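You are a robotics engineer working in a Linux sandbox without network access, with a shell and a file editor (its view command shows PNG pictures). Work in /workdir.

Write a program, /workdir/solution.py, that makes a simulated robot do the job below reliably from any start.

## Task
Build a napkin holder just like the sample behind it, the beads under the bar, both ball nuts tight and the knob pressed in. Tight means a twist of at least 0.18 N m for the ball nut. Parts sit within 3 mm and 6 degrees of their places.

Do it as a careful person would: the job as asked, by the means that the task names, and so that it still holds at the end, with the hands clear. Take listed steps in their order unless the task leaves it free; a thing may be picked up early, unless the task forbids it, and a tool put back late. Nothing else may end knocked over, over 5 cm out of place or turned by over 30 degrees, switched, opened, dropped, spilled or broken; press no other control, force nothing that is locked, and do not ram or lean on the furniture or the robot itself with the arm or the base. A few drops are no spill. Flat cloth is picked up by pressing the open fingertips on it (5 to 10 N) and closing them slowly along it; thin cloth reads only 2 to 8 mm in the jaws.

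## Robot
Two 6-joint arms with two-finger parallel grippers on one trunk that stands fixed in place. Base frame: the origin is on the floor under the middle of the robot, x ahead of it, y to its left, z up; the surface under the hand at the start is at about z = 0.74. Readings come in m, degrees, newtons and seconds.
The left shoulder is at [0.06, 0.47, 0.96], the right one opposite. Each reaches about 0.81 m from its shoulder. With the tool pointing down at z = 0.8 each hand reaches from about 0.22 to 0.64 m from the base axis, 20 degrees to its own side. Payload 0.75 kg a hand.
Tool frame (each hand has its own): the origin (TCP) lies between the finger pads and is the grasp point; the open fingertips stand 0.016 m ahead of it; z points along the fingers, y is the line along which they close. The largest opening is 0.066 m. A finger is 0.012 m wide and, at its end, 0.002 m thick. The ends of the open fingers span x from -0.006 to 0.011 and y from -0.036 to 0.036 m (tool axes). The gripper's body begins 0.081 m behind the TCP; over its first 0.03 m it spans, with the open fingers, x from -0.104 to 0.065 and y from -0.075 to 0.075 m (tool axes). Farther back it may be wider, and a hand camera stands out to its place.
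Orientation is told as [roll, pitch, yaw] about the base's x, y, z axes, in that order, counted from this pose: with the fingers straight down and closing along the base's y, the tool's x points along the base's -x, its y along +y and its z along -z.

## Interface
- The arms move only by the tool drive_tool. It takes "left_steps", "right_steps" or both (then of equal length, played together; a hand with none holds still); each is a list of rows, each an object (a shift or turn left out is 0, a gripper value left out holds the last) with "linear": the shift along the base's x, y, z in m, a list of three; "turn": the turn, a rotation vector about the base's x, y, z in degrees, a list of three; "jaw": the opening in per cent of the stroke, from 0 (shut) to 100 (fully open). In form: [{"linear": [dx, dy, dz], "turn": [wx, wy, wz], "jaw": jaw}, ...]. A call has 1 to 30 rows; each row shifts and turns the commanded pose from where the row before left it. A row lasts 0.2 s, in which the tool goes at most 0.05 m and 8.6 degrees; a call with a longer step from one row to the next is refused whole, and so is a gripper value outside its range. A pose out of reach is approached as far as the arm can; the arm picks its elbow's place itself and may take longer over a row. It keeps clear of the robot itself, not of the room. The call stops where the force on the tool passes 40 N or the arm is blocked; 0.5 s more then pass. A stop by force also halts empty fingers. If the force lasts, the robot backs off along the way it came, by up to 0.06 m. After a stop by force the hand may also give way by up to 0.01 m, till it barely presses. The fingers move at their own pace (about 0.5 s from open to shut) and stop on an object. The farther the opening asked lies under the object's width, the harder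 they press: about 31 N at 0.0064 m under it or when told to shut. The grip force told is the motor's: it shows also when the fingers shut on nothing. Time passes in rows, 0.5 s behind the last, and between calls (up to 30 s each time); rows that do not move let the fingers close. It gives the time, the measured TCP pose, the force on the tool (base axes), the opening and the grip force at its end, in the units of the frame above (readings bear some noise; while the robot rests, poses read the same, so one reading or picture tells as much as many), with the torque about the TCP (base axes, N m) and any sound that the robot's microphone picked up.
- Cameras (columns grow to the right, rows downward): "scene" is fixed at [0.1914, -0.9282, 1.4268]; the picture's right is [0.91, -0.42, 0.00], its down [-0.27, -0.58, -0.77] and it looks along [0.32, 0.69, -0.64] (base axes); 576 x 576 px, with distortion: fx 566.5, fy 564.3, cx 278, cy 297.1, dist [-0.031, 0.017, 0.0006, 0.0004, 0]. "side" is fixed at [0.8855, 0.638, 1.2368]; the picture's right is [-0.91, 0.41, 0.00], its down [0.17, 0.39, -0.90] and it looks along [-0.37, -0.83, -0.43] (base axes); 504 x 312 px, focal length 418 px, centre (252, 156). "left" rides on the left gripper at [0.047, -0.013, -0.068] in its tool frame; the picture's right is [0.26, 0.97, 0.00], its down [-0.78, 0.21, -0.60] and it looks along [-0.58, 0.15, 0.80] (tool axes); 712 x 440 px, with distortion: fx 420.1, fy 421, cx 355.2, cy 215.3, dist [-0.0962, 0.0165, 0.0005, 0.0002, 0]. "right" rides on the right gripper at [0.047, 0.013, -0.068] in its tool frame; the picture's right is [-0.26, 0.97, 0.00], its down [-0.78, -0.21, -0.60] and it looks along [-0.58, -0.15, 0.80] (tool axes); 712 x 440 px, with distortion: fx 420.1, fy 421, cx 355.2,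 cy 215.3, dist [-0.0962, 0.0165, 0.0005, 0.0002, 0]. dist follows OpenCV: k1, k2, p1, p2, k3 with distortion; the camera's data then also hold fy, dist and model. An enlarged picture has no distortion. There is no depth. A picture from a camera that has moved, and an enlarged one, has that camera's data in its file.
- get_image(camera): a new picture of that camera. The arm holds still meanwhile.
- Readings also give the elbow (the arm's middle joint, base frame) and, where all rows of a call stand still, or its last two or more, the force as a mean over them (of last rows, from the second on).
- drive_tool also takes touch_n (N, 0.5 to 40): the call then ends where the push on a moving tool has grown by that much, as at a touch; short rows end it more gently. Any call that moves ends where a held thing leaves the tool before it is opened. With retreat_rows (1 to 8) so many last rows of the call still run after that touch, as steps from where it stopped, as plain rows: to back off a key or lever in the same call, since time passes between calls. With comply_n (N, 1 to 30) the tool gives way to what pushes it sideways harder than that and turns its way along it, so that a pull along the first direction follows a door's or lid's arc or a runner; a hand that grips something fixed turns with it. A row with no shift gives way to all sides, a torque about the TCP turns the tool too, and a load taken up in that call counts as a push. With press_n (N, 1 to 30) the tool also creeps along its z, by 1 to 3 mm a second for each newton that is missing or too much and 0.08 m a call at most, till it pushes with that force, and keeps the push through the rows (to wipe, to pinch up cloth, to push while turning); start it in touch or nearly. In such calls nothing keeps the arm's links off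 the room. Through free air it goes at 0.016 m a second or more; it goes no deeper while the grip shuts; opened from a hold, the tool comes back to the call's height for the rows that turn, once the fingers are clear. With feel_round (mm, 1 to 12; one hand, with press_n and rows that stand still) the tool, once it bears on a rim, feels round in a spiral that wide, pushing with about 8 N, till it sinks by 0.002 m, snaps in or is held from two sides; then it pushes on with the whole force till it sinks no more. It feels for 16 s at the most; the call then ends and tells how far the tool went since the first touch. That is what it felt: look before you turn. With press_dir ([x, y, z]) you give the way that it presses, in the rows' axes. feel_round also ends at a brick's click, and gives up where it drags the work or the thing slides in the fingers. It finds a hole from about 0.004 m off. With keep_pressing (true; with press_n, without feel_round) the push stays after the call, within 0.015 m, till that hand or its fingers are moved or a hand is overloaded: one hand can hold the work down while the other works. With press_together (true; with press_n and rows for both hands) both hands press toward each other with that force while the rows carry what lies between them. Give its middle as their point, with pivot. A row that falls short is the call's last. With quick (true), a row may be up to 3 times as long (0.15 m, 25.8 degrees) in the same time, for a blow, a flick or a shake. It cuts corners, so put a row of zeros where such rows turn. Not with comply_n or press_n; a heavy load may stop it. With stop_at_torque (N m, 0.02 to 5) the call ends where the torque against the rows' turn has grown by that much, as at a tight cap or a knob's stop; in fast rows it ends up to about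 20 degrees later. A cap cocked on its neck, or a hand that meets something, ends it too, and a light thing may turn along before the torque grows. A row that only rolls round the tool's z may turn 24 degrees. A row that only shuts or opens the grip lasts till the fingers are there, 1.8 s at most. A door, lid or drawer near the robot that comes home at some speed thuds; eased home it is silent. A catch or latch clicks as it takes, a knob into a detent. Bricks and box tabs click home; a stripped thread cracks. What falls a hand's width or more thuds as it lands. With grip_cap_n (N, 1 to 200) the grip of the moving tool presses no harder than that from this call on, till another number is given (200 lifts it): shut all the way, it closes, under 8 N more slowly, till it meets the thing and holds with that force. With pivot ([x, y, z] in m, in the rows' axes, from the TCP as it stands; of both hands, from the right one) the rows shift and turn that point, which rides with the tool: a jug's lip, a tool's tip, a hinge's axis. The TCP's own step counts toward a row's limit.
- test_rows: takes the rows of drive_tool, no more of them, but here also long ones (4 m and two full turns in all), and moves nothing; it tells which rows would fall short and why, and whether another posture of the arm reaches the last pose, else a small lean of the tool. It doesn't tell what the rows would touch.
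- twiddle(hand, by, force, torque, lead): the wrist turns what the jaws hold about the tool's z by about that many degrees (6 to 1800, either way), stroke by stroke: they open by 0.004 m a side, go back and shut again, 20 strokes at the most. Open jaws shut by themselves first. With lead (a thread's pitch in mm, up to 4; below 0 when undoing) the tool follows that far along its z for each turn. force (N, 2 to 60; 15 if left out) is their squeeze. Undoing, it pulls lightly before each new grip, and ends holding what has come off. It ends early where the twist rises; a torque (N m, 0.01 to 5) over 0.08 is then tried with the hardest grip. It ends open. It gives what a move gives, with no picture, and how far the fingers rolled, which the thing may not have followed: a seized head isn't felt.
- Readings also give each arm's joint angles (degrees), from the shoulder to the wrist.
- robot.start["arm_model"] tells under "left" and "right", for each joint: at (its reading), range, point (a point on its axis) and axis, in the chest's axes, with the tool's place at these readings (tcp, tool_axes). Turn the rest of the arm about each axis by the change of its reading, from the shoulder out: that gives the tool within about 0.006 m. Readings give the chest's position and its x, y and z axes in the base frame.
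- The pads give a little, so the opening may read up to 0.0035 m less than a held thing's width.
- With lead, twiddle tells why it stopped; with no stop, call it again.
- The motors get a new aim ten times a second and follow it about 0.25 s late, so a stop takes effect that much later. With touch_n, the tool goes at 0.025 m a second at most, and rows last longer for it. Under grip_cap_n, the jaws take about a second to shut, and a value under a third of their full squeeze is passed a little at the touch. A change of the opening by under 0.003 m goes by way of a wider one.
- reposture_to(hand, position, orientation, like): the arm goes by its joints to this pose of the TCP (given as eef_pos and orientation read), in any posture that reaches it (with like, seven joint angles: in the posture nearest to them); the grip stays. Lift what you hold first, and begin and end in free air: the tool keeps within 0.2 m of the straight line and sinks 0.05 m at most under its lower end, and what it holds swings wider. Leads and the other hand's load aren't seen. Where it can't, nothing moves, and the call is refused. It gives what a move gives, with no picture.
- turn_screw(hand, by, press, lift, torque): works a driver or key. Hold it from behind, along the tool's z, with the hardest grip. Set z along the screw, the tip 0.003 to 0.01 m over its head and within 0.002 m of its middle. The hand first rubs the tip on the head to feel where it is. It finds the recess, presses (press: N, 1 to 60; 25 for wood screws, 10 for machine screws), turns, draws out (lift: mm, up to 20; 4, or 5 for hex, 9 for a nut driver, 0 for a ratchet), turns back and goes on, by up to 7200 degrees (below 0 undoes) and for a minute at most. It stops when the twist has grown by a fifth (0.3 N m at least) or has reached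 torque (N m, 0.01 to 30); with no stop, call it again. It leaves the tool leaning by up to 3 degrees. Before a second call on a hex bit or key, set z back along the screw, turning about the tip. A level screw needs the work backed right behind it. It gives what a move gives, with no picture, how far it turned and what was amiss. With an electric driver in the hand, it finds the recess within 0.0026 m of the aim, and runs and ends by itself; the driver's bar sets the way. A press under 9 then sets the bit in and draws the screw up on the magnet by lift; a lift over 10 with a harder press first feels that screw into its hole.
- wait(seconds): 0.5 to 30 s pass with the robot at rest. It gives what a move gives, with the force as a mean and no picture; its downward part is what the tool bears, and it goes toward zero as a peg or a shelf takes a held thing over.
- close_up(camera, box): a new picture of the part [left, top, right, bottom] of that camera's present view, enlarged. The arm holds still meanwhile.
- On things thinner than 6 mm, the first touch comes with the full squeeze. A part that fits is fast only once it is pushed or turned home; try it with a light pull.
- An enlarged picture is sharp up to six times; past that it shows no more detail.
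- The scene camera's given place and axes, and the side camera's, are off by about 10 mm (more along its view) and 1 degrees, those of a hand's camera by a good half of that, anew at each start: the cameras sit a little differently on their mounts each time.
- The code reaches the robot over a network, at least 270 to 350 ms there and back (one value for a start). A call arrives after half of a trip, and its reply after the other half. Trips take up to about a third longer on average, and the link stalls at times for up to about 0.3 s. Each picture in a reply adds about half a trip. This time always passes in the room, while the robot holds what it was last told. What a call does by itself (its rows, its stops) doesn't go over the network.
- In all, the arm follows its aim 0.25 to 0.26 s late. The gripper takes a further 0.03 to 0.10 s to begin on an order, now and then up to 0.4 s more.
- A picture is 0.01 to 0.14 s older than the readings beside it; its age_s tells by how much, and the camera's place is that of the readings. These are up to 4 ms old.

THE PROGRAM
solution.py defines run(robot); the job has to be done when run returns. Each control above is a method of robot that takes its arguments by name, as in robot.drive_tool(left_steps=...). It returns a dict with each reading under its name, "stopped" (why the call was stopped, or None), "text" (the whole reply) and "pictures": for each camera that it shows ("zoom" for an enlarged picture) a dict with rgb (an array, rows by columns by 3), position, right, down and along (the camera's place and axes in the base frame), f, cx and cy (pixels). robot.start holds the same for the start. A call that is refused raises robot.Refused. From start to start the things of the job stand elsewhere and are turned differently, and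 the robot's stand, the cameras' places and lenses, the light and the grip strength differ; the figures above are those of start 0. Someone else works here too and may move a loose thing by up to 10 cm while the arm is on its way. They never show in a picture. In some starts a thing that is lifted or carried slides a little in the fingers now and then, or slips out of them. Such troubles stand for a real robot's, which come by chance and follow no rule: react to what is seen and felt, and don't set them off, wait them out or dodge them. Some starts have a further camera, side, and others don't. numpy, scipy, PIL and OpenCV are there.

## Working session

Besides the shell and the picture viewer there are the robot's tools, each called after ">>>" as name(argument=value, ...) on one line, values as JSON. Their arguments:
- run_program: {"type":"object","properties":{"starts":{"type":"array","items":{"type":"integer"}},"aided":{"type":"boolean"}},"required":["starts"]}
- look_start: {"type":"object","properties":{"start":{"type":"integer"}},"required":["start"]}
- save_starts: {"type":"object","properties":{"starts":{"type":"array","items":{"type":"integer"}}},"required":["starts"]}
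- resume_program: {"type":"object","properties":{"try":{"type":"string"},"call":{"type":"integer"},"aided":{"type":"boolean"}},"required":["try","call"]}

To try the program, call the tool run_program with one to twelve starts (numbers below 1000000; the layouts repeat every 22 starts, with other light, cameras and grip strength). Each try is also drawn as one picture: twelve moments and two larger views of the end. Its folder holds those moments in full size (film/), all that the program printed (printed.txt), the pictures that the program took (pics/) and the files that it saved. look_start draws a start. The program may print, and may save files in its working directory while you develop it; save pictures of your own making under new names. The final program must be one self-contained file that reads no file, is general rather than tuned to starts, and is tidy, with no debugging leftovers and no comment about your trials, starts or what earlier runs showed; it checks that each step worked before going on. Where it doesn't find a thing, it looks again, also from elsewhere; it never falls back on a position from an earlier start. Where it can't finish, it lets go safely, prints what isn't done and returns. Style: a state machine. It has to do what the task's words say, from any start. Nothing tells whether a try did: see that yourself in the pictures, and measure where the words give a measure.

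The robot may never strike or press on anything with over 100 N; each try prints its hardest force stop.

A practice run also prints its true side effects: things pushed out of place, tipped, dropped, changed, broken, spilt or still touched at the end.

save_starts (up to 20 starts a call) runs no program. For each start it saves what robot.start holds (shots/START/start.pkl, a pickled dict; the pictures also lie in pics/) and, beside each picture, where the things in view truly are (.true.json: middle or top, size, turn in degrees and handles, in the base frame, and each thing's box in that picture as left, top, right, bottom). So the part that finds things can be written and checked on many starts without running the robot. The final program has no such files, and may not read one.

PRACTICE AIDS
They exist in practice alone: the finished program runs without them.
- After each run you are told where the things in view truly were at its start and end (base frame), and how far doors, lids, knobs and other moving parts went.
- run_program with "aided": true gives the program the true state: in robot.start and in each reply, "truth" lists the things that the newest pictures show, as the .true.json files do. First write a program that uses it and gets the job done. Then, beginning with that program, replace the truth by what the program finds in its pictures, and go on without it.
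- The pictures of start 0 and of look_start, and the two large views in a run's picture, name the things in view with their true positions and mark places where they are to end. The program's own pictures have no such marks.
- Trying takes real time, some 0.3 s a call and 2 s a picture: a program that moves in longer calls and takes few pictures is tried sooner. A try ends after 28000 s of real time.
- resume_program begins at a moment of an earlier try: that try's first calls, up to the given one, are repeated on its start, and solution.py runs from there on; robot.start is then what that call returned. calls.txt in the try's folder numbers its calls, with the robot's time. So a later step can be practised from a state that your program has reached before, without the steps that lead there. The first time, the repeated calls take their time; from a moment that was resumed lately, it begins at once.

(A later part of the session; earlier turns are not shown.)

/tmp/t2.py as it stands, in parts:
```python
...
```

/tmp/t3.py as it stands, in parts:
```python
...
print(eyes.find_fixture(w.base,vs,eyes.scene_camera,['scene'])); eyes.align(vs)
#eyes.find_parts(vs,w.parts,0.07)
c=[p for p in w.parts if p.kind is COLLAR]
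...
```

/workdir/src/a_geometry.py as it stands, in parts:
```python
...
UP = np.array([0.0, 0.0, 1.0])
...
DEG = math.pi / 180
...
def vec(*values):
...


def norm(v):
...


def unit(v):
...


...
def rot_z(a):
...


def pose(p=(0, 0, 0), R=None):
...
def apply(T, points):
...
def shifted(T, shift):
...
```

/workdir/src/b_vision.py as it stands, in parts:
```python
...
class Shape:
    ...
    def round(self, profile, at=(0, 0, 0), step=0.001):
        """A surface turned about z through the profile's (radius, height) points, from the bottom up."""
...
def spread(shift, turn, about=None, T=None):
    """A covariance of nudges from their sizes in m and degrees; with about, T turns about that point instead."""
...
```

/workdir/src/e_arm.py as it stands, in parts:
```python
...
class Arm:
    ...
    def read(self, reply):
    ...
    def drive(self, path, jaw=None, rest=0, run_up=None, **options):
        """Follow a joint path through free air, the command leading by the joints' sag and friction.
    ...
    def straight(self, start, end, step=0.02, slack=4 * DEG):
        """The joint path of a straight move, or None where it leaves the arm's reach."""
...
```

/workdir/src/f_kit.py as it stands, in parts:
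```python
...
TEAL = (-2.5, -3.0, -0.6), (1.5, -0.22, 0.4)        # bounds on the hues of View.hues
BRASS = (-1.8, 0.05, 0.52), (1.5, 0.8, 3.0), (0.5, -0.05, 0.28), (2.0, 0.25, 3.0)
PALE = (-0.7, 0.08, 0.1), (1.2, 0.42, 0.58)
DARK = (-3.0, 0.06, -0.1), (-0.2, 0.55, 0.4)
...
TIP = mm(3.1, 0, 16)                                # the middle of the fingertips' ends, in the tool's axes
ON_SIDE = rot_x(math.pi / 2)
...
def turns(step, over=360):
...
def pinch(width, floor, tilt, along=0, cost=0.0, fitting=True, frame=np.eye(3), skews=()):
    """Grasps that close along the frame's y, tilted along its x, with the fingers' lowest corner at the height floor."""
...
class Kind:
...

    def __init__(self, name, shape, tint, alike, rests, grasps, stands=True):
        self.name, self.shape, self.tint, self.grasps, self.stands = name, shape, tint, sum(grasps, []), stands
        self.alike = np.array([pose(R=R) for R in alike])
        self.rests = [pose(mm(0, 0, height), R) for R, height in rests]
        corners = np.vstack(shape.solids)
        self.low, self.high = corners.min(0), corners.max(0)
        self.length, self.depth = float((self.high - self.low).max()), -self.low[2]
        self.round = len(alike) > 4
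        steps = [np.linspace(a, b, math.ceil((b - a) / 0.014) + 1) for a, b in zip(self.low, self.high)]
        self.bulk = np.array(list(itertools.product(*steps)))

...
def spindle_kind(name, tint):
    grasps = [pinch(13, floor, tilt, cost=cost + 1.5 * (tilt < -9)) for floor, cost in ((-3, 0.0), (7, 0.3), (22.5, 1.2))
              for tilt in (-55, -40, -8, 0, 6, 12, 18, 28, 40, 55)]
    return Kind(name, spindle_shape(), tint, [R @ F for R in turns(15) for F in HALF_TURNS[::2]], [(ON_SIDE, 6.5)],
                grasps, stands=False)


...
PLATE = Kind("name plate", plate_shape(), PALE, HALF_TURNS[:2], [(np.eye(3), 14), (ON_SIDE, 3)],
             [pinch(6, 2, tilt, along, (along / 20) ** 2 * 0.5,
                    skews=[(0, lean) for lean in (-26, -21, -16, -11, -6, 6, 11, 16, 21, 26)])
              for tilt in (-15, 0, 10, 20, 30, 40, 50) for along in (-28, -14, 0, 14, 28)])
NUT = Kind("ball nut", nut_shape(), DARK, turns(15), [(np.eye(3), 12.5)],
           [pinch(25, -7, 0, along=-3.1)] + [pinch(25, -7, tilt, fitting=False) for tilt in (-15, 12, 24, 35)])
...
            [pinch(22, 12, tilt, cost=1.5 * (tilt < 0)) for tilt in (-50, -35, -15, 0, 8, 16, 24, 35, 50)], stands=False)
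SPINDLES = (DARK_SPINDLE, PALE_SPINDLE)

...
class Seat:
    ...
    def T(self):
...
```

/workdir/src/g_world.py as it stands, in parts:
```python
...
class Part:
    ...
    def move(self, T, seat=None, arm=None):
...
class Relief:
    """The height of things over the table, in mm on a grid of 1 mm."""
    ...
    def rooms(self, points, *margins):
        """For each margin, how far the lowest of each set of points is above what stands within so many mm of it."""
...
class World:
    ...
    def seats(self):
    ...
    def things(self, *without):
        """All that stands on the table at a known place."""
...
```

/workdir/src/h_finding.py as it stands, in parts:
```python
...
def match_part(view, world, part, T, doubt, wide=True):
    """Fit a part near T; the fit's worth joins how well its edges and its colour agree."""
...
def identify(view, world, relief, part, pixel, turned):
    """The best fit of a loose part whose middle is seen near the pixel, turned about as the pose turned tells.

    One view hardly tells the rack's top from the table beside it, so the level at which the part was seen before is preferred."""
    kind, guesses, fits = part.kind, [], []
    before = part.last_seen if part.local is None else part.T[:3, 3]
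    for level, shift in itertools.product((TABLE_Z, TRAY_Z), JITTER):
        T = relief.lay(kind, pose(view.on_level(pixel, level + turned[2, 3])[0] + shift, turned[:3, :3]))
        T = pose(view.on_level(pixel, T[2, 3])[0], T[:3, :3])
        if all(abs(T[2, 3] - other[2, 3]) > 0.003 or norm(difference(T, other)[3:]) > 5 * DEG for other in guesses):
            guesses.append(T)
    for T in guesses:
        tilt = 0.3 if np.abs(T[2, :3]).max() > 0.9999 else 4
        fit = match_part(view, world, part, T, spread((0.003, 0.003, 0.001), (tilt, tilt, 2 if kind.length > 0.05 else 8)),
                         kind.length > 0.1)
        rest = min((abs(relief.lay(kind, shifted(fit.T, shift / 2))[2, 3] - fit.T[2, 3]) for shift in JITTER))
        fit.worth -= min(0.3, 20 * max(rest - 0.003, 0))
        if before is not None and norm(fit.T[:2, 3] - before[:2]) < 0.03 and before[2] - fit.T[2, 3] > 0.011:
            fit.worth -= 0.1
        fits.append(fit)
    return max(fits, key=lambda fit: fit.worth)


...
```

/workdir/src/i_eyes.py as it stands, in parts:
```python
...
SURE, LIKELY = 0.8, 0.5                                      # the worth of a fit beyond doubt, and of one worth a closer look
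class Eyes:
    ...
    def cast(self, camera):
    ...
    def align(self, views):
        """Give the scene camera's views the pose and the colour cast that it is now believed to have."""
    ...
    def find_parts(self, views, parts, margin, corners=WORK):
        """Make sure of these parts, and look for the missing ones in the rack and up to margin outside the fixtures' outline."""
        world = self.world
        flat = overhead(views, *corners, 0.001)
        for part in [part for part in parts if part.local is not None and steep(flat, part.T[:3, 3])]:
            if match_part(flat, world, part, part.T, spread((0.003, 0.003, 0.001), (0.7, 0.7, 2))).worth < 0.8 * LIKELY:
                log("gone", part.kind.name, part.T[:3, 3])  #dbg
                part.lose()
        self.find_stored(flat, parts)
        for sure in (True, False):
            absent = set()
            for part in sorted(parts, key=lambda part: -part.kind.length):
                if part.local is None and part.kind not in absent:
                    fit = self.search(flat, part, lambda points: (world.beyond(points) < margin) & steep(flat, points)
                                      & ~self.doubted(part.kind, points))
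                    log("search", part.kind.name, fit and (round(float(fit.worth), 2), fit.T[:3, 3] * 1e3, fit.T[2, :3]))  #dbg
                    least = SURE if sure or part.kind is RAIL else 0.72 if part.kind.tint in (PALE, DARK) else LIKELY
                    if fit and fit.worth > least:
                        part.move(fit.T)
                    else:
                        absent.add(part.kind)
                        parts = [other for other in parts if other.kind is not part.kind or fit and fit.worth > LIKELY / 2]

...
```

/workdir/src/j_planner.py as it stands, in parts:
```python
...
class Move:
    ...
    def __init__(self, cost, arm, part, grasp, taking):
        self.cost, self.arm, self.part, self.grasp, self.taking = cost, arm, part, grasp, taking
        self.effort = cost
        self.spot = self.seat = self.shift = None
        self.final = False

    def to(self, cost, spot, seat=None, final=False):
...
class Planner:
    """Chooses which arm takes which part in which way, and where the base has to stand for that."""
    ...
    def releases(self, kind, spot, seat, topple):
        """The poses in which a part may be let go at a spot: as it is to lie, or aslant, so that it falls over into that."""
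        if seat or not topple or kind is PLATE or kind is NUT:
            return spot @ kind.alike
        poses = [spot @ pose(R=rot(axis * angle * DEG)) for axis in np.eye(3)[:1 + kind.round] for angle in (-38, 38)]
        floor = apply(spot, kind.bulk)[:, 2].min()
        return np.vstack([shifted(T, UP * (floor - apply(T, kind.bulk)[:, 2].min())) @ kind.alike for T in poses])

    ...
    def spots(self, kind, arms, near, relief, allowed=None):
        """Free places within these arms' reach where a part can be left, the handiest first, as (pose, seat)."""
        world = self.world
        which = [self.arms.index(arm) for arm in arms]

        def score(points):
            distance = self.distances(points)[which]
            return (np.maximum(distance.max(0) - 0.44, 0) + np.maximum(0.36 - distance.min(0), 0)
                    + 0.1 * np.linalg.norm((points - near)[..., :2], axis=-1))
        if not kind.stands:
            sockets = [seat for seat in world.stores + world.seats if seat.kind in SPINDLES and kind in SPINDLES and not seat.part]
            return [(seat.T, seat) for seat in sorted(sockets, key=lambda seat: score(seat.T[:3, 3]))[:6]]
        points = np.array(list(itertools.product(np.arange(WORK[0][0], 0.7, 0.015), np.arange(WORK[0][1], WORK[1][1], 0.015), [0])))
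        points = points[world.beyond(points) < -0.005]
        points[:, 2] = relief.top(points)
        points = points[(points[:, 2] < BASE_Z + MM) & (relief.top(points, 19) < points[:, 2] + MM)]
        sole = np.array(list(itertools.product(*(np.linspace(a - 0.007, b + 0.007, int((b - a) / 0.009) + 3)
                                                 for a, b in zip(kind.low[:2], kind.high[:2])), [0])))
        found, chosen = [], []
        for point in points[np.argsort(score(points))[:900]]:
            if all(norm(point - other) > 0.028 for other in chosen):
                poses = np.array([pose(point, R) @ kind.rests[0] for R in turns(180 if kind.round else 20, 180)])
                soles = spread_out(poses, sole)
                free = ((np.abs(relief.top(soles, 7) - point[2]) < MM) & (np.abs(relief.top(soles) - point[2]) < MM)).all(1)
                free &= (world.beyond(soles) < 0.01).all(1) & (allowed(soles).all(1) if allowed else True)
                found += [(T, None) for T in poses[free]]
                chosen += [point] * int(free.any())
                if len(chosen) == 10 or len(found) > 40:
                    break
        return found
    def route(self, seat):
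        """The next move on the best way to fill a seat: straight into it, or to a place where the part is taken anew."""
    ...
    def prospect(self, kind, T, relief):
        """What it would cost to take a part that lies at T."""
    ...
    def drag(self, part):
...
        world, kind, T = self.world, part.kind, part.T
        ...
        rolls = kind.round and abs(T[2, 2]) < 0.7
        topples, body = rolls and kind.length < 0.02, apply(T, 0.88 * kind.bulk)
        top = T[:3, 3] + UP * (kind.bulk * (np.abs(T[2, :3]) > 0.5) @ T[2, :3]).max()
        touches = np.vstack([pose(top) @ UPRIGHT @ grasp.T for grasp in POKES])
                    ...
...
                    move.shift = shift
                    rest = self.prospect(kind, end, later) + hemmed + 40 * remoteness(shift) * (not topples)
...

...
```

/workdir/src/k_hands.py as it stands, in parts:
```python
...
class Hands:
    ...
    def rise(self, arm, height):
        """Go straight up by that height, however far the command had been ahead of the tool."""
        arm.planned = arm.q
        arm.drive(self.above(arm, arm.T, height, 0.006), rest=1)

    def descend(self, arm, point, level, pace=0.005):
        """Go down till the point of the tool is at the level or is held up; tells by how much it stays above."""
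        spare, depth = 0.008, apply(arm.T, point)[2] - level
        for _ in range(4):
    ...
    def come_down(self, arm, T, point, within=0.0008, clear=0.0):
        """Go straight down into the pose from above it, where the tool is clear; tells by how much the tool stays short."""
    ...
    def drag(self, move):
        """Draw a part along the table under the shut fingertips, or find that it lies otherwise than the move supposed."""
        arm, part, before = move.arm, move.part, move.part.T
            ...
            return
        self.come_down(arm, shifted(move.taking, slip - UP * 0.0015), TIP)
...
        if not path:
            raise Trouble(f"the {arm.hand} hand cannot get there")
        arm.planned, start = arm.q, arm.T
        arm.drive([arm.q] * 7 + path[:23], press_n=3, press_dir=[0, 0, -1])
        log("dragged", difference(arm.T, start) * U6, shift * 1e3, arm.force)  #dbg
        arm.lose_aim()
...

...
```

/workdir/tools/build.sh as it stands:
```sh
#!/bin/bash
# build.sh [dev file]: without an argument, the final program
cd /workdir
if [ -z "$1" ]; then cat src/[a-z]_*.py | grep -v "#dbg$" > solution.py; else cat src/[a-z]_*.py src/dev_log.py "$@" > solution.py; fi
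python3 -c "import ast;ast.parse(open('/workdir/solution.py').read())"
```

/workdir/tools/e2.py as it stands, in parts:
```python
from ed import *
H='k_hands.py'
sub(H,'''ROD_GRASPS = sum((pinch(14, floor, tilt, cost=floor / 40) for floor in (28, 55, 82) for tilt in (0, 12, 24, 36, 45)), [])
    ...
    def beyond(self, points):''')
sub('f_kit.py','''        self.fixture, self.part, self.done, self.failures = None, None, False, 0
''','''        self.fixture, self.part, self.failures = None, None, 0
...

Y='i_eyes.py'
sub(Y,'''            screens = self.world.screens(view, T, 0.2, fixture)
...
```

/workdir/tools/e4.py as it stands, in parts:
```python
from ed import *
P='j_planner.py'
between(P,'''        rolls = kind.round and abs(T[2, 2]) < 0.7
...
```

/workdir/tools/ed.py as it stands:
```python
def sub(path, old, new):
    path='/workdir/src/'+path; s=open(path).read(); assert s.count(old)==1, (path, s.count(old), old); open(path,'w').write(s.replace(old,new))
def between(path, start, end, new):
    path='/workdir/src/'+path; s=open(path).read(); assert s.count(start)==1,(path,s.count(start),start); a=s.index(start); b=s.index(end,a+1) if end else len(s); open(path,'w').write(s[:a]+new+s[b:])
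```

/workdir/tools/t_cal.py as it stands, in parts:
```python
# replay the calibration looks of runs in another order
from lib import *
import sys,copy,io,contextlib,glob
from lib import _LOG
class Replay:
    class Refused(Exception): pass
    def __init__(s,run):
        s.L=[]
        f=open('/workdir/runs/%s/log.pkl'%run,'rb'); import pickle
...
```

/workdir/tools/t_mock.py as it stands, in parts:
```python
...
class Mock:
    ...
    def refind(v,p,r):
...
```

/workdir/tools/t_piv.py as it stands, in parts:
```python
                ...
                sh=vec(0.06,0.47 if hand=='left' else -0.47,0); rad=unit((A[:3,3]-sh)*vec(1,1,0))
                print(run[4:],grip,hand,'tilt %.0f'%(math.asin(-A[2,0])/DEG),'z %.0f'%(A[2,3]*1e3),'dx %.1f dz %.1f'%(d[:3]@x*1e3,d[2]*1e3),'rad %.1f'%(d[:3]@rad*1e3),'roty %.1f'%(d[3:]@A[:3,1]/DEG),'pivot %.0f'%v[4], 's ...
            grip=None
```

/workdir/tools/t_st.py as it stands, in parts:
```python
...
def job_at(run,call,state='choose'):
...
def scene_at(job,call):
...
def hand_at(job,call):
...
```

```bash
cd /workdir/tools; cat > /tmp/e.py <<'E'
from ed import *
sub('f_kit.py','''(0.5, -0.05, 0.28), (2.0, 0.25, 3.0)
''','''(0.5, -0.05, 0.28), (2.0, 0.25, 3.0), (0.42, -0.06, 0.13), (2.0, 0.06, 3.0)
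''')
sub('i_eyes.py','''            if match_part(flat, world, part, part.T, spread((0.003, 0.003, 0.001), (0.7, 0.7, 2))).worth < 0.8 * LIKELY:
''','''            fit = match_part(flat, world, part, part.T, spread((0.003, 0.003, 0.001), (0.7, 0.7, 2)))
            if fit.worth < 0.8 * LIKELY and (fit.support < 0.9 or fit.count < 25):
''')
E
PYTHONPATH=.:$PYTHONPATH python3 /tmp/e.py; sed -i 's/^#eyes.find_parts/eyes.find_parts/' /tmp/t3.py; (PYTHONPATH=.:$PYTHONPATH timeout 300 python3 /tmp/t3.py 2>&1 | grep -E "collar|knob|^[0-9]+ 0" | cut -c1-130) & ls -t *.py | head -30 | tr '\n' ' '; echo; grep -nE "knob|TROUBLE" ../runs/029_start4408/out.txt | cut -c1-140 | head -30;  grep -nE "knob|TROUBLE" ../runs/030_start6607/out.txt | cut -c1-140 | head -30; wait
```

```text
t_mock.py t_ref.py t_cal.py t_lk.py t_end.py t_rev.py t_pl.py t_rods.py t_stock.py t_drag.py t_st.py t_top.py t_f.py t_sm.py t_knob2.py t_knob.py e4.py t_dr.py e3.py e2.py e1.py t_nr.py t_piv.py t_q.py t_n.py t_cmd.py t_sp2.py t_base.py ed.py t_self2.py 
45:[35] search knob (0.69, array([394.89, -20.1 , 762.98]), array([ 0.,  0., -1.]))
52:[35] search knob (0.5, array([691.75, 357.86, 763.09]), array([ 0.,  0., -1.]))
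197:[145] LOOSEN knob [0.69 0.36 0.76] [ 0.  0. -1.] None
202:[148] refind knob 0.07 0.12/85 [-2.64  2.75 -0.07 -0.31  0.08 -0.01]
221:[159] LOOSEN knob [0.67 0.36 0.76] [ 0. -0. -1.] None
225:[162] refind knob 0.62 0.67/51 [ 3.35  4.95  0.16 -0.01 -0.   -0.01]
260:[185] LOOSEN knob [0.67 0.37 0.76] [ 0. -0. -1.] None
265:[188] refind knob 0.14 0.21/78 [-1.26  4.54 -0.23 -0.19 -0.61 -0.01]
269:[188] LOOSEN knob [0.68 0.37 0.75] [ 0.    0.98 -0.22] None
272:[191] refind knob 0.22 0.30/73 [ 1.39  2.58  0.05  0.11 -0.05 -0.98]
845:[753] TROUBLE a collar is not where it was
852:[766] gone knob [0.69 0.37 0.76]
853:[766] search knob (0.95, array([ 424.32, -299.09,  756.01]), array([-0., -0.,  1.]))
45:[36] search knob (0.97, array([ 380.26, -389.65,  756.02]), array([-0., -0.,  1.]))
658:[706] MOVE knob right 0.0/0.0 True [ 0.38 -0.39  0.76] [ 0.37 -0.15  0.78]
662:[709] refind knob 0.97 0.97/63 [ 1.06  0.09 -0.1   0.1  -0.49 -0.01]
670:[714] TROUBLE the knob slipped out of the fingers
677:[728] search knob (1.0, array([ 408.03, -284.2 ,  755.94]), array([-0.,  0.,  1.]))
679:[728] MOVE knob right 0.0/0.0 True [ 0.41 -0.28  0.76] [ 0.37 -0.15  0.78]
683:[730] refind knob 0.54 0.59/74 [-5.2  -0.24 -0.41 -0.52  2.44  0.03]
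688:[739] TROUBLE the fingers did not close on the knob
696:[753] MOVE knob right 0.0/0.0 True [ 0.4  -0.28  0.76] [ 0.37 -0.15  0.78]
700:[755] refind knob 0.63 0.68/70 [-0.71  0.24 -0.39 -1.21  3.35  0.08]
705:[762] TROUBLE the fingers did not close on the knob
713:[776] MOVE knob right 0.1/0.2 True [ 0.4  -0.28  0.76] [ 0.37 -0.15  0.78]
717:[778] refind knob 0.53 0.55/75 [ 0.23  0.49 -0.25  1.44 -2.13 -0.12]
722:[783] TROUBLE the fingers did not close on the knob
730:[797] MOVE knob right 0.6/1.0 True [ 0.4  -0.28  0.75] [ 0.37 -0.15  0.78]
734:[799] refind knob 0.45 0.47/82 [ 0.5   1.95  0.02  2.9  -1.84 -0.31]
737:[799] NO ROUTE knob
739:[799] LOOSEN knob [ 0.4  -0.28  0.78] [ 0.  0. -1.] None
743:[802] refind knob 0.89 0.89/118 [-0.16 -0.22  0.01 -0.15 -0.41  0.05]
749:[808] refind knob 0.07 0.22/82 [-2.7  -3.01 -0.08 -0.32  0.49 -0.  ]
752:[808] MOVE knob right 0.7/1.0 True [ 0.4  -0.28  0.76] [ 0.37 -0.15  0.78]
756:[810] refind knob 0.44 0.47/82 [ 1.93 -0.83 -0.24  3.25  0.4  -0.02]
759:[810] NO ROUTE knob
761:[810] LOOSEN knob [ 0.4  -0.28  0.78] [ 0. -0. -1.] None
765:[812] refind knob 0.83 0.83/114 [-0.14 -0.23  0.02 -0.38 -0.55  0.02]
771:[818] refind knob 0.41 0.42/85 [-0.25  0.47 -0.02 -1.34  0.06  0.03]
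774:[818] MOVE knob right 0.7/1.0 True [ 0.38 -0.28  0.76] [ 0.37 -0.15  0.78]
778:[820] refind knob 0.47 0.48/86 [ 2.2  -0.99  0.03 -0.56  0.75  0.06]
781:[820] NO ROUTE knob
783:[820] LOOSEN knob [ 0.37 -0.28  0.77] [ 0.    0.99 -0.15] None
[0] search knob (0.94, array([ 376.28, -405.68,  755.99]), array([-0., -0.,  1.]))
[0] search collar (1.0, array([403.99, 209.5 , 759.99]), array([-0., -0.,  1.]))
[0] search collar (1.0, array([602.57,   2.27, 743.97]), array([-0.,  0.,  1.]))
31 0.99 1.00/40 [601.68   5.25 759.98]
221 0.95 0.98/40 [601.43   5.52 759.97]
670 0.98 1.00/40 [598.97   5.37 759.95]
```

```bash
cd /workdir/tools; cat > /tmp/e.py <<'E'
from ed import *
sub('h_finding.py','''    One view hardly tells the rack's top from the table beside it, so the level at which the part was seen before is preferred."""
''','''    One view hardly tells the rack's top from the table beside it, so a fit counts for less where it cuts into something,
    or lies lower than the part did before."""
''')
sub('h_finding.py','''        if before is not None and norm(fit.T[:2, 3] - before[:2]) < 0.03 and before[2] - fit.T[2, 3] > 0.011:
            fit.worth -= 0.1
        fits.append(fit)
    return max(fits, key=lambda fit: fit.worth)
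''','''        cuts = relief.rooms(apply(fit.T, 0.5 * kind.bulk), 0)[0] < -0.008
        lower = before is not None and norm(fit.T[:2, 3] - before[:2]) < 0.03 and before[2] - fit.T[2, 3] > 0.011
        fits.append((fit.worth - 0.2 * cuts - 0.1 * lower, fit))
    return max(fits, key=lambda item: item[0])[1]
''')
E
PYTHONPATH=.:$PYTHONPATH python3 /tmp/e.py; (PYTHONPATH=.:$PYTHONPATH timeout 300 python3 /tmp/t3.py 2>&1 | grep -E "search|Error|line" | cut -c1-130;  PYTHONPATH=.:$PYTHONPATH timeout 300 python3 /tmp/t2.py 2>&1| grep -E "search|refind|other") & cat > /tmp/t4.py <<'E'
from t_st import *
for call,view in ((728,730),(753,755),(776,778),(818,820)):
    job=job_at('030_start6607',call,'pick'); w=job.world
    p=[p for p in w.parts if p.kind is KNOB][0]
    v=hand_at(job,view); v.cast=job.eyes.cast('right')
    print(job.eyes.refind(v,p,0.03),p.T[:3,3]*1e3,'tilt %.0f'%(math.acos(p.T[2,2])/DEG))
    m=job.planner.route(w.seats[-1])
    print('route',m and (m.arm.hand,round(m.effort,1),round(m.cost,1),m.final,m.taking[:3,2],KNOB.grasps.index(m.grasp)))
job=job_at('030_start6607',728,'pick'); w=job.world; p=[p for p in w.parts if p.kind is KNOB][0]
vs=scene_at(job,728); job.eyes.align(vs); p.move(None); job.eyes.find_parts(vs,[p],0.07)
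for yaw in range(0,360,45):
    p.move(pose(vec(0.42,-0.3,0.756),rot_z(yaw*DEG))@KNOB.rests[1]); m=job.planner.route(w.seats[-1])
    print(yaw,'route',m and (m.arm.hand,round(m.effort,1),round(m.cost,1),m.final,KNOB.grasps.index(m.grasp)))
E
PYTHONPATH=.:$PYTHONPATH timeout 300 python3 /tmp/t4.py 2>&1 | cut -c1-150; wait; head -20 t_stock.py
```

```text
[0] refind knob 0.43 0.47/89 [-5.13 -0.22 -0.34 -0.48  2.53 -0.03]
[0]   other 0.87 0.46 0.48/83 [-4.55 -0.07 -0.61 -0.09  0.25  0.01]
[0]   other 0.81 0.43 0.47/102 [  8.06   4.31   6.65  56.74 -42.28 -64.81]
[0]   other 0.86 0.86 0.87/132 [ -2.81   0.67  22.32 179.79   2.64   0.14]
True [ 405.22 -283.53  778.25] tilt 180
route None
[0] refind knob 0.54 0.59/71 [-0.56  0.13 -0.38 -1.55  2.6   0.08]
[0]   other 0.97 0.63 0.65/64 [ 1.    0.74 -0.87  0.48 -2.46 -0.06]
[0]   other 0.55 0.41 0.43/121 [ 14.67   3.91   7.05  62.4  -53.26 -66.6 ]
[0]   other 0.90 0.82 0.82/138 [   1.95    1.13   23.39 -179.6    -1.44    3.64]
True [ 404.78 -283.31  778.92] tilt 180
route None
[0] refind knob 0.45 0.48/92 [ 0.05  0.68 -0.27  2.11 -1.53 -0.3 ]
[0]   other 0.87 0.43 0.45/87 [ 0.88  0.32  0.24  1.53 -5.59 -0.24]
[0]   other 0.77 0.46 0.47/115 [ 13.74   7.89   7.87  67.81 -45.73 -54.92]
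[0]   other 0.86 0.88 0.89/139 [   2.42    1.65   23.07 -178.23   -2.11    9.02]
True [ 404.55 -282.54  778.21] tilt 180
route None
[0] refind knob 0.38 0.39/105 [ 2.52 -1.04  0.04 -0.62 -0.2   0.04]
[0]   other 0.58 0.37 0.38/103 [ 2.48 -1.34  0.38 -0.03  0.01  1.06]
[0]   other 0.88 0.91 0.91/144 [-9.64  3.07  8.04 62.7  54.32 68.23]
True [ 367.63 -273.84  764.08] tilt 77
route ('right', np.float64(1.0), np.float64(1.7), True, array([-0.65,  0.24, -0.72]), 7)
[0] search knob (1.0, array([ 407.99, -284.18,  755.94]), array([-0.,  0.,  1.]))
0 route ('right', np.float64(1.3), np.float64(2.0), True, 7)
45 route ('right', np.float64(1.1), np.float64(1.7), True, 7)
90 route ('right', np.float64(1.5), np.float64(2.2), True, 7)
135 route ('right', np.float64(1.8), np.float64(3.0), True, 8)
180 route None
225 route None
270 route ('right', np.float64(7.2), np.float64(9.1), True, 0)
315 route ('right', np.float64(2.5), np.float64(3.7), True, 8)
[0] search bar (0.96, array([ 628.73, -402.16,  761.15]), array([-0.11,  0.07,  0.99]))
[0] search rail (0.99, array([ 451.18, -405.06,  761.87]), array([ 0., -0.,  1.]))
[0] search rail (0.69, array([ 396.94, -596.77,  746.08]), array([-0., -0.,  1.]))
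[0] search knob (0.94, array([ 376.28, -405.68,  755.99]), array([-0., -0.,  1.]))
[0] search ball nut (1.0, array([ 375.7 , -336.02,  768.48]), array([ 0., -0.,  1.]))
[0] search ball nut (1.0, array([ 387.9 , -479.54,  768.46]), array([0., 0., 1.]))
[0] search bead (0.84, array([387.08, 127.01, 762.03]), array([-0., -0.,  1.]))
[0] search bead (0.82, array([366.01, 194.26, 762.01]), array([-0., -0.,  1.]))
[0] search collar (1.0, array([403.99, 209.5 , 759.99]), array([-0., -0.,  1.]))
[0] search collar (1.0, array([601.6 ,   5.28, 759.95]), array([ 0., -0.,  1.]))
[0] search rail (0.69, array([ 396.94, -596.77,  746.08]), array([-0., -0.,  1.]))
[0] search collar (0.87, array([601.8 ,   5.15, 759.82]), array([ 0., -0.,  1.]))
[0] search collar (0.87, array([601.8 ,   5.15, 759.82]), array([ 0., -0.,  1.]))
[0] refind collar 0.83 0.84/64 [-2.35 -0.59 -0.13 -0.91 -0.57 -0.01]
from t_st import *
for arg in sys.argv[1:]:
    run=arg
    f=sorted(glob.glob('/workdir/runs/%s/snap_*_take_stock.pkl'%run))[0]; call=int(f.split('snap_')[1][:4])
    nxt=sorted(glob.glob('/workdir/runs/%s/snap_*_choose.pkl'%run))[0]; c2=int(nxt.split('snap_')[1][:4])
    job=job_at(run,call,'take_stock'); ref=job_at(run,c2,'choose')
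    job.belief.mean=ref.belief.mean
    views=scene_at(job,c2)
    for fx in (job.world.rack,job.world.tray): job.eyes.balance('scene',views[0],fx)
    job.eyes.align(views)
    out=[]
    import lib
    def lg(*a):
        if a[0]=='search': out.append('%s %s'%(a[1][:4],a[2] and '%.2f'%a[2][0]))
    lib.log=lg; Eyes.find_parts.__globals__['log']=lg
    t=time.time(); job.eyes.find_parts(views,list(job.world.parts),0.07)
    new=[(p.kind.name,(p.T[:3,3]*1e3).round()) for p in job.world.parts if p.local is not None and not any(q.kind is p.kind and q.local is not None and norm((q.T-p.T)[:3,3])<0.004 for q in ref.world.parts)]
    print(run,job.eyes.casts['scene'],'%.0fs'%(time.time()-t),'|',', '.join(out),'| missing',[p.kind.name for p in job.world.parts if p.local is None],'new',new)
```

```bash
cd /workdir/tools; grep -n "stands" ../src/*.py | grep -v '"""' | cut -c1-170; cat > /tmp/e.py <<'E'
from ed import *
sub('f_kit.py','rests, grasps, stands=True):','rests, grasps):')
sub('f_kit.py','self.name, self.shape, self.tint, self.grasps, self.stands = name, shape, tint, sum(grasps, []), stands','self.name, self.shape, self.tint, self.grasps = name, shape, tint, sum(grasps, [])')
sub('f_kit.py','''[(ON_SIDE, 6.5)],
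                grasps, stands=False)''','''[(ON_SIDE, 6.5)], grasps)''')
sub('f_kit.py','''for tilt in (-50, -35, -15, 0, 8, 16, 24, 35, 50)], stands=False)''','''for tilt in (-50, -35, -15, 0, 8, 16, 24, 35, 50)]
            + [pinch(22, 12, tilt, cost=-2, fitting=False) for tilt in (-85, -70, 70, 85)])''')
sub('j_planner.py','        if not kind.stands:\n','        if kind in SPINDLES:\n')
sub('j_planner.py','if seat.kind in SPINDLES and kind in SPINDLES and not seat.part]','if seat.kind in SPINDLES and not seat.part]')
sub('j_planner.py','''        found, chosen = [], []
''','''        rest, ways = (kind.rests[1], turns(45)) if kind is KNOB else (kind.rests[0], turns(180 if kind.round else 20, 180))
        found, chosen = [], []
''')
sub('j_planner.py','pose(point, R) @ kind.rests[0] for R in turns(180 if kind.round else 20, 180)])','pose(point, R) @ rest for R in ways])')
sub('j_planner.py','if seat or not topple or kind is PLATE or kind is NUT:','if seat or not topple or kind in (PLATE, NUT, KNOB):')
E
PYTHONPATH=.:$PYTHONPATH python3 /tmp/e.py; sed -i 's/^for call,view in .*/for call,view in ((818,820),):/' /tmp/t4.py; cat >> /tmp/t4.py <<'E'
    if m and not m.final:
        print('   spot',m.spot[:3,3],m.spot[:3,2],'tool',m.taking[:3,2],apply(m.taking,TIP))
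        p.move(m.spot); m=job.planner.route(w.seats[-1]); print('   then',m and (m.arm.hand,round(m.effort,1),round(m.cost,1),m.final))
p.move(pose(vec(0.42,-0.3,0.756))); m=job.planner.route(w.seats[-1]); print('upright',m.cost,m.final,KNOB.grasps.index(m.grasp))
p.move(pose(vec(0.42,-0.3,0.756))@KNOB.rests[2]); m=job.planner.route(w.seats[-1]); print('upside down',m and (m.cost,m.final,KNOB.grasps.index(m.grasp)),job.planner.prospect(KNOB,p.T,Relief(w.things(p)))); m=job.planner.drag(p); print(m and m.shift)
E
(PYTHONPATH=.:$PYTHONPATH timeout 300 python3 /tmp/t4.py 2>&1 | cut -c1-150) & timeout 200 python3 t_stock.py $(ls -d ../runs/030_start* | xargs -n1 basename | head -6) 2>&1 | cut -c1-330; wait
```

```text
../src/f_kit.py:47:    def __init__(self, name, shape, tint, alike, rests, grasps, stands=True):
../src/f_kit.py:48:        self.name, self.shape, self.tint, self.grasps, self.stands = name, shape, tint, sum(grasps, []), stands
../src/f_kit.py:92:                grasps, stands=False)
../src/f_kit.py:108:            [pinch(22, 12, tilt, cost=1.5 * (tilt < 0)) for tilt in (-50, -35, -15, 0, 8, 16, 24, 35, 50)], stands=False)
../src/g_world.py:3:# ---------------------------------------------------------------- what stands on the table
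../src/j_planner.py:168:        if not kind.stands:
[0] refind knob 0.38 0.39/105 [ 2.52 -1.04  0.04 -0.62 -0.2   0.04]
[0]   other 0.58 0.37 0.38/103 [ 2.48 -1.34  0.38 -0.03  0.01  1.06]
[0]   other 0.88 0.91 0.91/144 [-9.64  3.07  8.04 62.7  54.32 68.23]
True [ 367.63 -273.84  764.08] tilt 77
route ('right', np.float64(1.0), np.float64(1.7), True, array([-0.65,  0.24, -0.72]), 7)
[0] search knob (1.0, array([ 407.99, -284.18,  755.94]), array([-0.,  0.,  1.]))
0 route ('right', np.float64(1.3), np.float64(2.0), True, 7)
45 route ('right', np.float64(1.1), np.float64(1.7), True, 7)
90 route ('right', np.float64(1.5), np.float64(2.2), True, 7)
135 route ('right', np.float64(1.8), np.float64(3.0), True, 8)
180 route ('right', np.float64(1.4), np.float64(7.2), False, 11)
   spot [ 0.38 -0.28  0.76] [ 0.69 -0.69  0.22] tool [ 0.   -0.12 -0.99] [ 0.42 -0.28  0.76]
   then ('right', np.float64(1.1), np.float64(1.7), True)
225 route ('right', np.float64(1.5), np.float64(7.3), False, 11)
   spot [ 0.38 -0.28  0.76] [ 0.69 -0.69  0.22] tool [ 0.09 -0.09 -0.99] [ 0.41 -0.29  0.76]
   then ('right', np.float64(1.1), np.float64(1.7), True)
270 route ('right', np.float64(1.8), np.float64(7.6), False, 11)
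   spot [ 0.38 -0.28  0.76] [ 0.69 -0.69  0.22] tool [ 0.12  0.   -0.99] [ 0.4  -0.3   0.76]
   then ('right', np.float64(1.1), np.float64(1.7), True)
315 route ('right', np.float64(2.5), np.float64(3.7), True, 8)
upright 0.024591374406977614 True 4
upside down None 18.0
[0.01 0.01 0.  ]
030_start6600 [array([ 0.04, -0.01]), array([ 0.04, -0.02]), array([ 0.04, -0.01]), array([ 0.04, -0.02])] 7s | bar 0.99, rail 0.98, rail 0.98, knob 0.98, ball 1.00, ball 1.00, bead 0.87, bead 0.87, coll 1.00, coll 0.93 | missing [] new []
030_start6603 [array([-0.03,  0.  ]), array([-0.03, -0.02]), array([-0.03,  0.  ]), array([-0.03, -0.01])] 8s | bar 0.97, rail 0.99, rail 0.97, knob 1.00, ball 1.00, ball 1.00, bead 0.80, bead 0.74, coll 0.98, coll 0.63, bead 0.74, coll 0.63 | missing [] new []
030_start6605 [array([0.02, 0.04]), array([0.03, 0.02]), array([0.02, 0.04]), array([0.03, 0.02])] 7s | bar 0.98, rail 1.00, rail 1.00, knob 0.88, ball 1.00, ball 1.00, bead 0.90, bead 0.81, coll 0.99, coll 0.74, coll 0.74 | missing [] new []
030_start6607 [array([0.01, 0.05]), array([0.01, 0.02]), array([0.01, 0.05]), array([0.01, 0.02])] 7s | bar 0.99, rail 0.98, rail 0.97, knob 1.00, ball 1.00, ball 1.00, bead 0.84, bead 0.81, coll 0.92, coll 0.76, coll 0.76 | missing [] new []
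030_start6608 [array([0.03, 0.03]), array([0.03, 0.01]), array([0.03, 0.03]), array([0.03, 0.01])] 7s | bar 0.98, rail 1.00, rail 0.97, knob 1.00, ball 1.00, ball 1.00, bead 0.85, bead 0.78, coll 1.00, coll 0.97, bead 0.78 | missing [] new []
030_start6612 [array([-0.  ,  0.05]), array([-0.  ,  0.03]), array([-0.  ,  0.05]), array([-0.  ,  0.03])] 12s | bar 0.09, rail 0.32, knob 0.50, ball 0.42, bead 0.93, bead 0.92, coll 0.99, coll 0.98, rail 0.32, knob 0.19, ball 0.42 | missing ['bar', 'rail', 'rail', 'ball nut', 'ball nut', 'knob'] new []
xargs: basename: terminated by signal 13
```

```bash
cd /workdir/tools; (timeout 200 python3 t_mock.py 12 14 19 2>&1 >/dev/null | cut -c1-200 | tail -12) & (timeout 200 python3 t_mock.py 3 17 2>&1 >/dev/null | cut -c1-200 | tail -8); wait; ./build.sh; cd ..; python3 -m pyflakes solution.py 2>&1 | head; grep -c "" solution.py; grep -nE "\blog\(|note_|#dbg" solution.py | head; awk 'length>135' solution.py | cut -c1-80; diff bak/solution_032_final.py solution.py | grep '^[<>]' | cut -c1-170
```

```text
3 time 1077 calls 420 cpu 14 moves 24 pulls 1 ['LOOSEN rail [ 0.32 -0.38  0.75] [ 0. -0.  1.] None', 'DRAG right 0.1/1.0 [-27.58  23.14   0.  ]', 'LOOSEN collar [ 0.55 -0.02  0.75] [-0.  1. -0.] None'
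17 time 953 calls 371 cpu 11 moves 22 pulls 1 ['LOOSEN collar [0.6  0.12 0.75] [0. 1. 0.] None', 'DRAG left 1.0/6.0 [27.  0.  0.]']
12 time 1179 calls 452 cpu 15 moves 27 pulls 2 ['LOOSEN collar [ 0.57 -0.04  0.74] [0. 0. 1.] 1.94']
14 time 951 calls 370 cpu 14 moves 21 pulls 2 ['LOOSEN collar [0.57 0.05 0.75] [0. 1. 0.] None', 'NO ROUTE collar', 'DRAG left 0.6/7.4 [25.37  9.23  0.  ]']
19 time 993 calls 393 cpu 11 moves 24 pulls 1 ['LOOSEN collar [0.6  0.22 0.74] [-0. -0.  1.] None', 'DRAG left 3.4/5.5 [-27.58  23.14   0.  ]']
python3.13: No module named pyflakes
3108
385:            red, green, blue = np.log(self.smooth + 4).transpose(2, 0, 1)
1629:            self.casts[camera].append(np.median(-np.diff(np.log(view.sample(pixels) + 4)), 0) - BOARD_HUES)
< BRASS = (-1.8, 0.05, 0.52), (1.5, 0.8, 3.0), (0.5, -0.05, 0.28), (2.0, 0.25, 3.0)
> BRASS = (-1.8, 0.05, 0.52), (1.5, 0.8, 3.0), (0.5, -0.05, 0.28), (2.0, 0.25, 3.0), (0.42, -0.06, 0.13), (2.0, 0.06, 3.0)
<     def __init__(self, name, shape, tint, alike, rests, grasps, stands=True):
<         self.name, self.shape, self.tint, self.grasps, self.stands = name, shape, tint, sum(grasps, []), stands
>     def __init__(self, name, shape, tint, alike, rests, grasps):
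>         self.name, self.shape, self.tint, self.grasps = name, shape, tint, sum(grasps, [])
<     return Kind(name, spindle_shape(), tint, [R @ F for R in turns(15) for F in HALF_TURNS[::2]], [(ON_SIDE, 6.5)],
<                 grasps, stands=False)
>     return Kind(name, spindle_shape(), tint, [R @ F for R in turns(15) for F in HALF_TURNS[::2]], [(ON_SIDE, 6.5)], grasps)
< KNOB = Kind("knob", knob_shape(), BRASS, turns(15), [(np.eye(3), 0), (rot_x(100 * DEG), 7.5), (rot_x(math.pi), 23)],
<             [pinch(22, 12, tilt, cost=1.5 * (tilt < 0)) for tilt in (-50, -35, -15, 0, 8, 16, 24, 35, 50)], stands=False)
> KNOB = Kind("knob", knob_shape(), BRASS, turns(15), [(np.eye(3), 0), (rot_x(77 * DEG), 7.8), (rot_x(math.pi), 23)],
>             [pinch(22, 12, tilt, cost=1.5 * (tilt < 0)) for tilt in (-50, -35, -15, 0, 8, 16, 24, 35, 50)]
>             + [pinch(22, 12, tilt, cost=-2, fitting=False) for tilt in (-85, -70, 70, 85)])
<     """The best fit of a loose part whose middle is seen near the pixel, turned about as the pose turned tells."""
>     """The best fit of a loose part whose middle is seen near the pixel, turned about as the pose turned tells.
> 
>     One view hardly tells the rack's top from the table beside it, so a fit counts for less where it cuts into something,
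>     or lies lower than the part did before."""
>     before = part.last_seen if part.local is None else part.T[:3, 3]
<         fits.append(fit)
<     return max(fits, key=lambda fit: fit.worth)
>         cuts = relief.rooms(apply(fit.T, 0.5 * kind.bulk), 0)[0] < -0.008
>         lower = before is not None and norm(fit.T[:2, 3] - before[:2]) < 0.03 and before[2] - fit.T[2, 3] > 0.011
>         fits.append((fit.worth - 0.2 * cuts - 0.1 * lower, fit))
>     return max(fits, key=lambda item: item[0])[1]
<             if match_part(flat, world, part, part.T, spread((0.003, 0.003, 0.001), (0.7, 0.7, 2))).worth < 0.8 * LIKELY:
>             fit = match_part(flat, world, part, part.T, spread((0.003, 0.003, 0.001), (0.7, 0.7, 2)))
>             if fit.worth < 0.8 * LIKELY and (fit.support < 0.9 or fit.count < 25):
<         if seat or not topple or kind is PLATE or kind is NUT:
>         if seat or not topple or kind in (PLATE, NUT, KNOB):
<         if not kind.stands:
<             sockets = [seat for seat in world.stores + world.seats if seat.kind in SPINDLES and kind in SPINDLES and not seat.part]
>         if kind in SPINDLES:
>             sockets = [seat for seat in world.stores + world.seats if seat.kind in SPINDLES and not seat.part]
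>         rest, ways = (kind.rests[1], turns(45)) if kind is KNOB else (kind.rests[0], turns(180 if kind.round else 20, 180))
<                 poses = np.array([pose(point, R) @ kind.rests[0] for R in turns(180 if kind.round else 20, 180)])
>                 poses = np.array([pose(point, R) @ rest for R in ways])
<         """The best way to draw a part to where it can be taken. A ring on its edge is drawn so that it falls flat."""
>         """The best way to draw a part to where it can be taken. A ring on its edge is pushed from behind, to fall flat."""
<             effort = 0.0
>             effort, starts = 0.0, shifted(touches, -direction * (kind.high[2] + 0.003) * topples)
<                 way = shifted(touches, shift)
>                 way = shifted(starts, shift)
<                     move = Move(0.5 * effort.min(), self.arms[which], part, None, touches[touch])
>                     move = Move(0.5 * effort.min(), self.arms[which], part, None, starts[touch])
<         """Hover over T and make sure of the part's place: from there, or from farther off if too little of it shows."""
>         """Hover over T and make sure of the part's place: from there, or else from farther off."""
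<         if self.eyes.displays(view, part):
<             return self.regard(view, part)
>         if self.eyes.displays(view, part) and self.eyes.refind(view, part, 0.03):
>             return
<         path = arm.straight(arm.T, shifted(arm.T, shift + 0.006 * unit(shift)), 0.005, 6 * DEG)
>         path = arm.straight(arm.T, shifted(arm.T, shift + 0.006 * unit(shift)), max(0.003, norm(shift) / 20), 6 * DEG)
>             for part in world.parts:
>                 part.shoves = 0
<             view = self.hands.view(self.hands.nearest(part.T[:3, 3]), part.T[:3, 3], 0.2, (0, 60, -60)[part.shoves % 3])
<             if view:
<                 self.hands.regard(view, part)
>             views = (self.hands.view(arm, part.T[:3, 3], distance, (0, 60, -60)[part.shoves % 3])
>                      for arm in self.arms[::1 if part.shoves % 4 < 2 else -1] for distance in (0.22, 0.32))
>             for view in itertools.islice(filter(None, views), 1):
>                 if self.eyes.displays(view, part):
>                     self.hands.regard(view, part)
```

```bash
cd /workdir/tools; for r in ../runs/0{26,27,28,29,30}_start*; do n=${r##*start}; l=$((n%22)); [ $l = 14 ] && continue; grep -A12 -E "LOOSEN (collar|bead).*\[ ?-?0\.[0-9]* +-?(1\.|0\.99)" $r/out.txt 2>/dev/null | grep -E "dragged" | sed "s|^|$l |" | cut -c1-90; done | head -20; cat > /tmp/e.py <<'E'
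from ed import *
sub('j_planner.py','A ring on its edge is pushed from behind, to fall flat."""','''

        A ring on its edge is to fall flat: in turns it is drawn by its top and pushed over from behind."""''')
sub('j_planner.py','taken. \n','taken.\n')
sub('j_planner.py','''        top = T[:3, 3] + UP''','''        pushed = topples and part.shoves % 2 == 0
        top = T[:3, 3] + UP''')
sub('j_planner.py','(kind.high[2] + 0.003) * topples)','(kind.high[2] + 0.003) * pushed)')
sub('j_planner.py','move.shift = shift','move.shift, move.pushed = shift, pushed')
sub('j_planner.py','        self.final = False\n','        self.final = self.pushed = False\n')
sub('k_hands.py','"""Draw a part along the table under the shut fingertips, or find that it lies otherwise than the move supposed."""','"""Draw or push a part along with the shut fingertips, or find that it lies otherwise than the move supposed."""')
sub('k_hands.py','''        self.come_down(arm, shifted(move.taking, slip - UP * 0.0015), TIP)
        path = arm.straight(arm.T, shifted(arm.T, shift + 0.006 * unit(shift)), max(0.003, norm(shift) / 20), 6 * DEG)
''','''        touch = shifted(move.taking, slip - UP * (0.005 if move.pushed else 0.0015))
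        self.come_down(arm, touch, TIP)
        start = touch if move.pushed else arm.T
        path = arm.straight(start, shifted(start, shift + 0.006 * unit(shift)), 0.003 if move.pushed else 0.005, 6 * DEG)
''')
sub('k_hands.py','''        arm.planned, start = arm.q, arm.T
        arm.drive([arm.q] * 7 + path[:23], press_n=3, press_dir=[0, 0, -1])
''','''        arm.planned = arm.q
        if move.pushed:
            arm.drive(path, rest=1)
        else:
            arm.drive([arm.q] * 7 + path[:23], press_n=3, press_dir=[0, 0, -1])
''')
E
PYTHONPATH=.:$PYTHONPATH python3 /tmp/e.py; grep -n "def drag" -A6 ../src/j_planner.py | cut -c1-140
cat > /tmp/t5.py <<'E'
import sys,runpy
sys.argv=['t_mock.py','17','14']
src=open('t_mock.py').read()
import lib
exec(src.replace('from lib import *','from lib import *\n_d=Planner.drag\ndef _drag(s,p):\n    p.shoves+=p.shoves%2\n    return _d(s,p)\nPlanner.drag=_drag\n',1))
E
head -5 t_mock.py; PYTHONPATH=.:$PYTHONPATH timeout 200 python3 /tmp/t5.py 2>&1 | grep -E "dragged|time [0-9]|Error|line|TROUBLE" | cut -c1-200
```

```text
5 [92] dragged [ -5.92 -23.38 -15.07   0.42  -0.22   0.12] [ -4.69 -26.59   0.  ] [ 4.7  6
5 [139] dragged [ -5.41 -27.21 -14.83   0.22  -0.1    0.16] [ -4.69 -26.59   0.  ] [ 6.1  
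5 [947] dragged [ -5.43 -26.69  -9.74  -0.48   0.01   0.27] [ -4.69 -26.59   0.  ] [-4.5  
5 [964] dragged [  0.57 -27.45  -9.68  -0.96  -0.47   0.53] [ -4.69 -26.59   0.  ] [-4.5  
5 [981] dragged [ -0.5  -28.28 -10.66  -0.51   0.28   0.62] [ -4.69 -26.59   0.  ] [-6.4  
5 [1011] dragged [ -4.39 -26.58  -9.76  -0.39  -0.09   0.38] [ -4.69 -26.59   0.  ] [-5.2 
5 [1024] dragged [ -1.76 -26.6   -9.76  -0.05   0.01   0.46] [ -4.69 -26.59   0.  ] [-4.7 
5 [1049] dragged [  4.54 -26.03 -10.16   0.3    0.15   0.1 ] [  4.69 -26.59   0.  ] [-6.  
3 [70] dragged [-14.28 -22.09 -14.78   0.18  -0.     0.27] [-13.5  -23.38   0.  ] [ 6.2  5
3 [91] dragged [-15.74 -21.99 -14.89  -0.15   0.43   0.24] [-13.5  -23.38   0.  ] [ 6.2  4
3 [99] dragged [ -4.45 -25.04 -15.31   0.    -0.36   0.22] [ -4.69 -26.59   0.  ] [5.4 5.1
5 [141] dragged [ -6.18 -22.24 -15.15  -0.13   0.36   0.2 ] [ -4.69 -26.59   0.  ] [ 4.3  
17 [175] dragged [25.51  9.1  -7.95  0.11  0.23  0.08] [25.37  9.23  0.  ] [-8.1  3.2  1.8
17 [184] dragged [25.31  8.66 -9.27  0.15 -0.19  0.05] [25.37  9.23  0.  ] [-8.6  3.9  2. 
17 [197] dragged [ 24.11   9.9  -12.22   0.11   0.08  -0.03] [25.37  9.23  0.  ] [-8.   3.
17 [66] dragged [ 29.58  12.58 -13.55  -0.11   0.14  -0.05] [25.37  9.23  0.  ] [-8.4  3.4
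17 [92] dragged [ 32.24  10.87 -14.28   0.01   0.11   0.23] [25.37  9.23  0.  ] [-8.2  3.6
17 [122] dragged [ 31.31   9.97 -14.16   0.1    0.19   0.16] [25.37  9.23  0.  ] [-8.1  3.
17 [150] dragged [ 31.05  10.06 -13.87   0.15   0.19   0.09] [25.37  9.23  0.  ] [-7.5  3.
17 [159] dragged [ 33.     1.41 -14.64  -0.07  -0.23   0.07] [27.  0.  0.] [-8.9  3.9  2. 
265:    def drag(self, part):
266-        """The best way to draw a part to where it can be taken.
267-
268-        A ring on its edge is to fall flat: in turns it is drawn by its top and pushed over from behind."""
269-        world, kind, T = self.world, part.kind, part.T
270-        relief, later = Relief(world.things(part)), self.surroundings(part)
271-        rolls = kind.round and abs(T[2, 2]) < 0.7
# runs the job on a perfect robot without pictures: finds slips of the pen, unreachable poses and missing routes
from t_plan import *
import types,io
from lib import _LOG
class Mock:
17 time 952 calls 371 cpu 11 moves 22 pulls 1 ['LOOSEN collar [0.6  0.12 0.75] [0. 1. 0.] None', 'DRAG left 0.9/5.8 [25.37  9.23  0.  ]']
14 time 951 calls 370 cpu 13 moves 21 pulls 2 ['LOOSEN collar [0.57 0.05 0.75] [0. 1. 0.] None', 'NO ROUTE collar', 'DRAG left 0.7/7.4 [25.37  9.23  0.  ]']
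```

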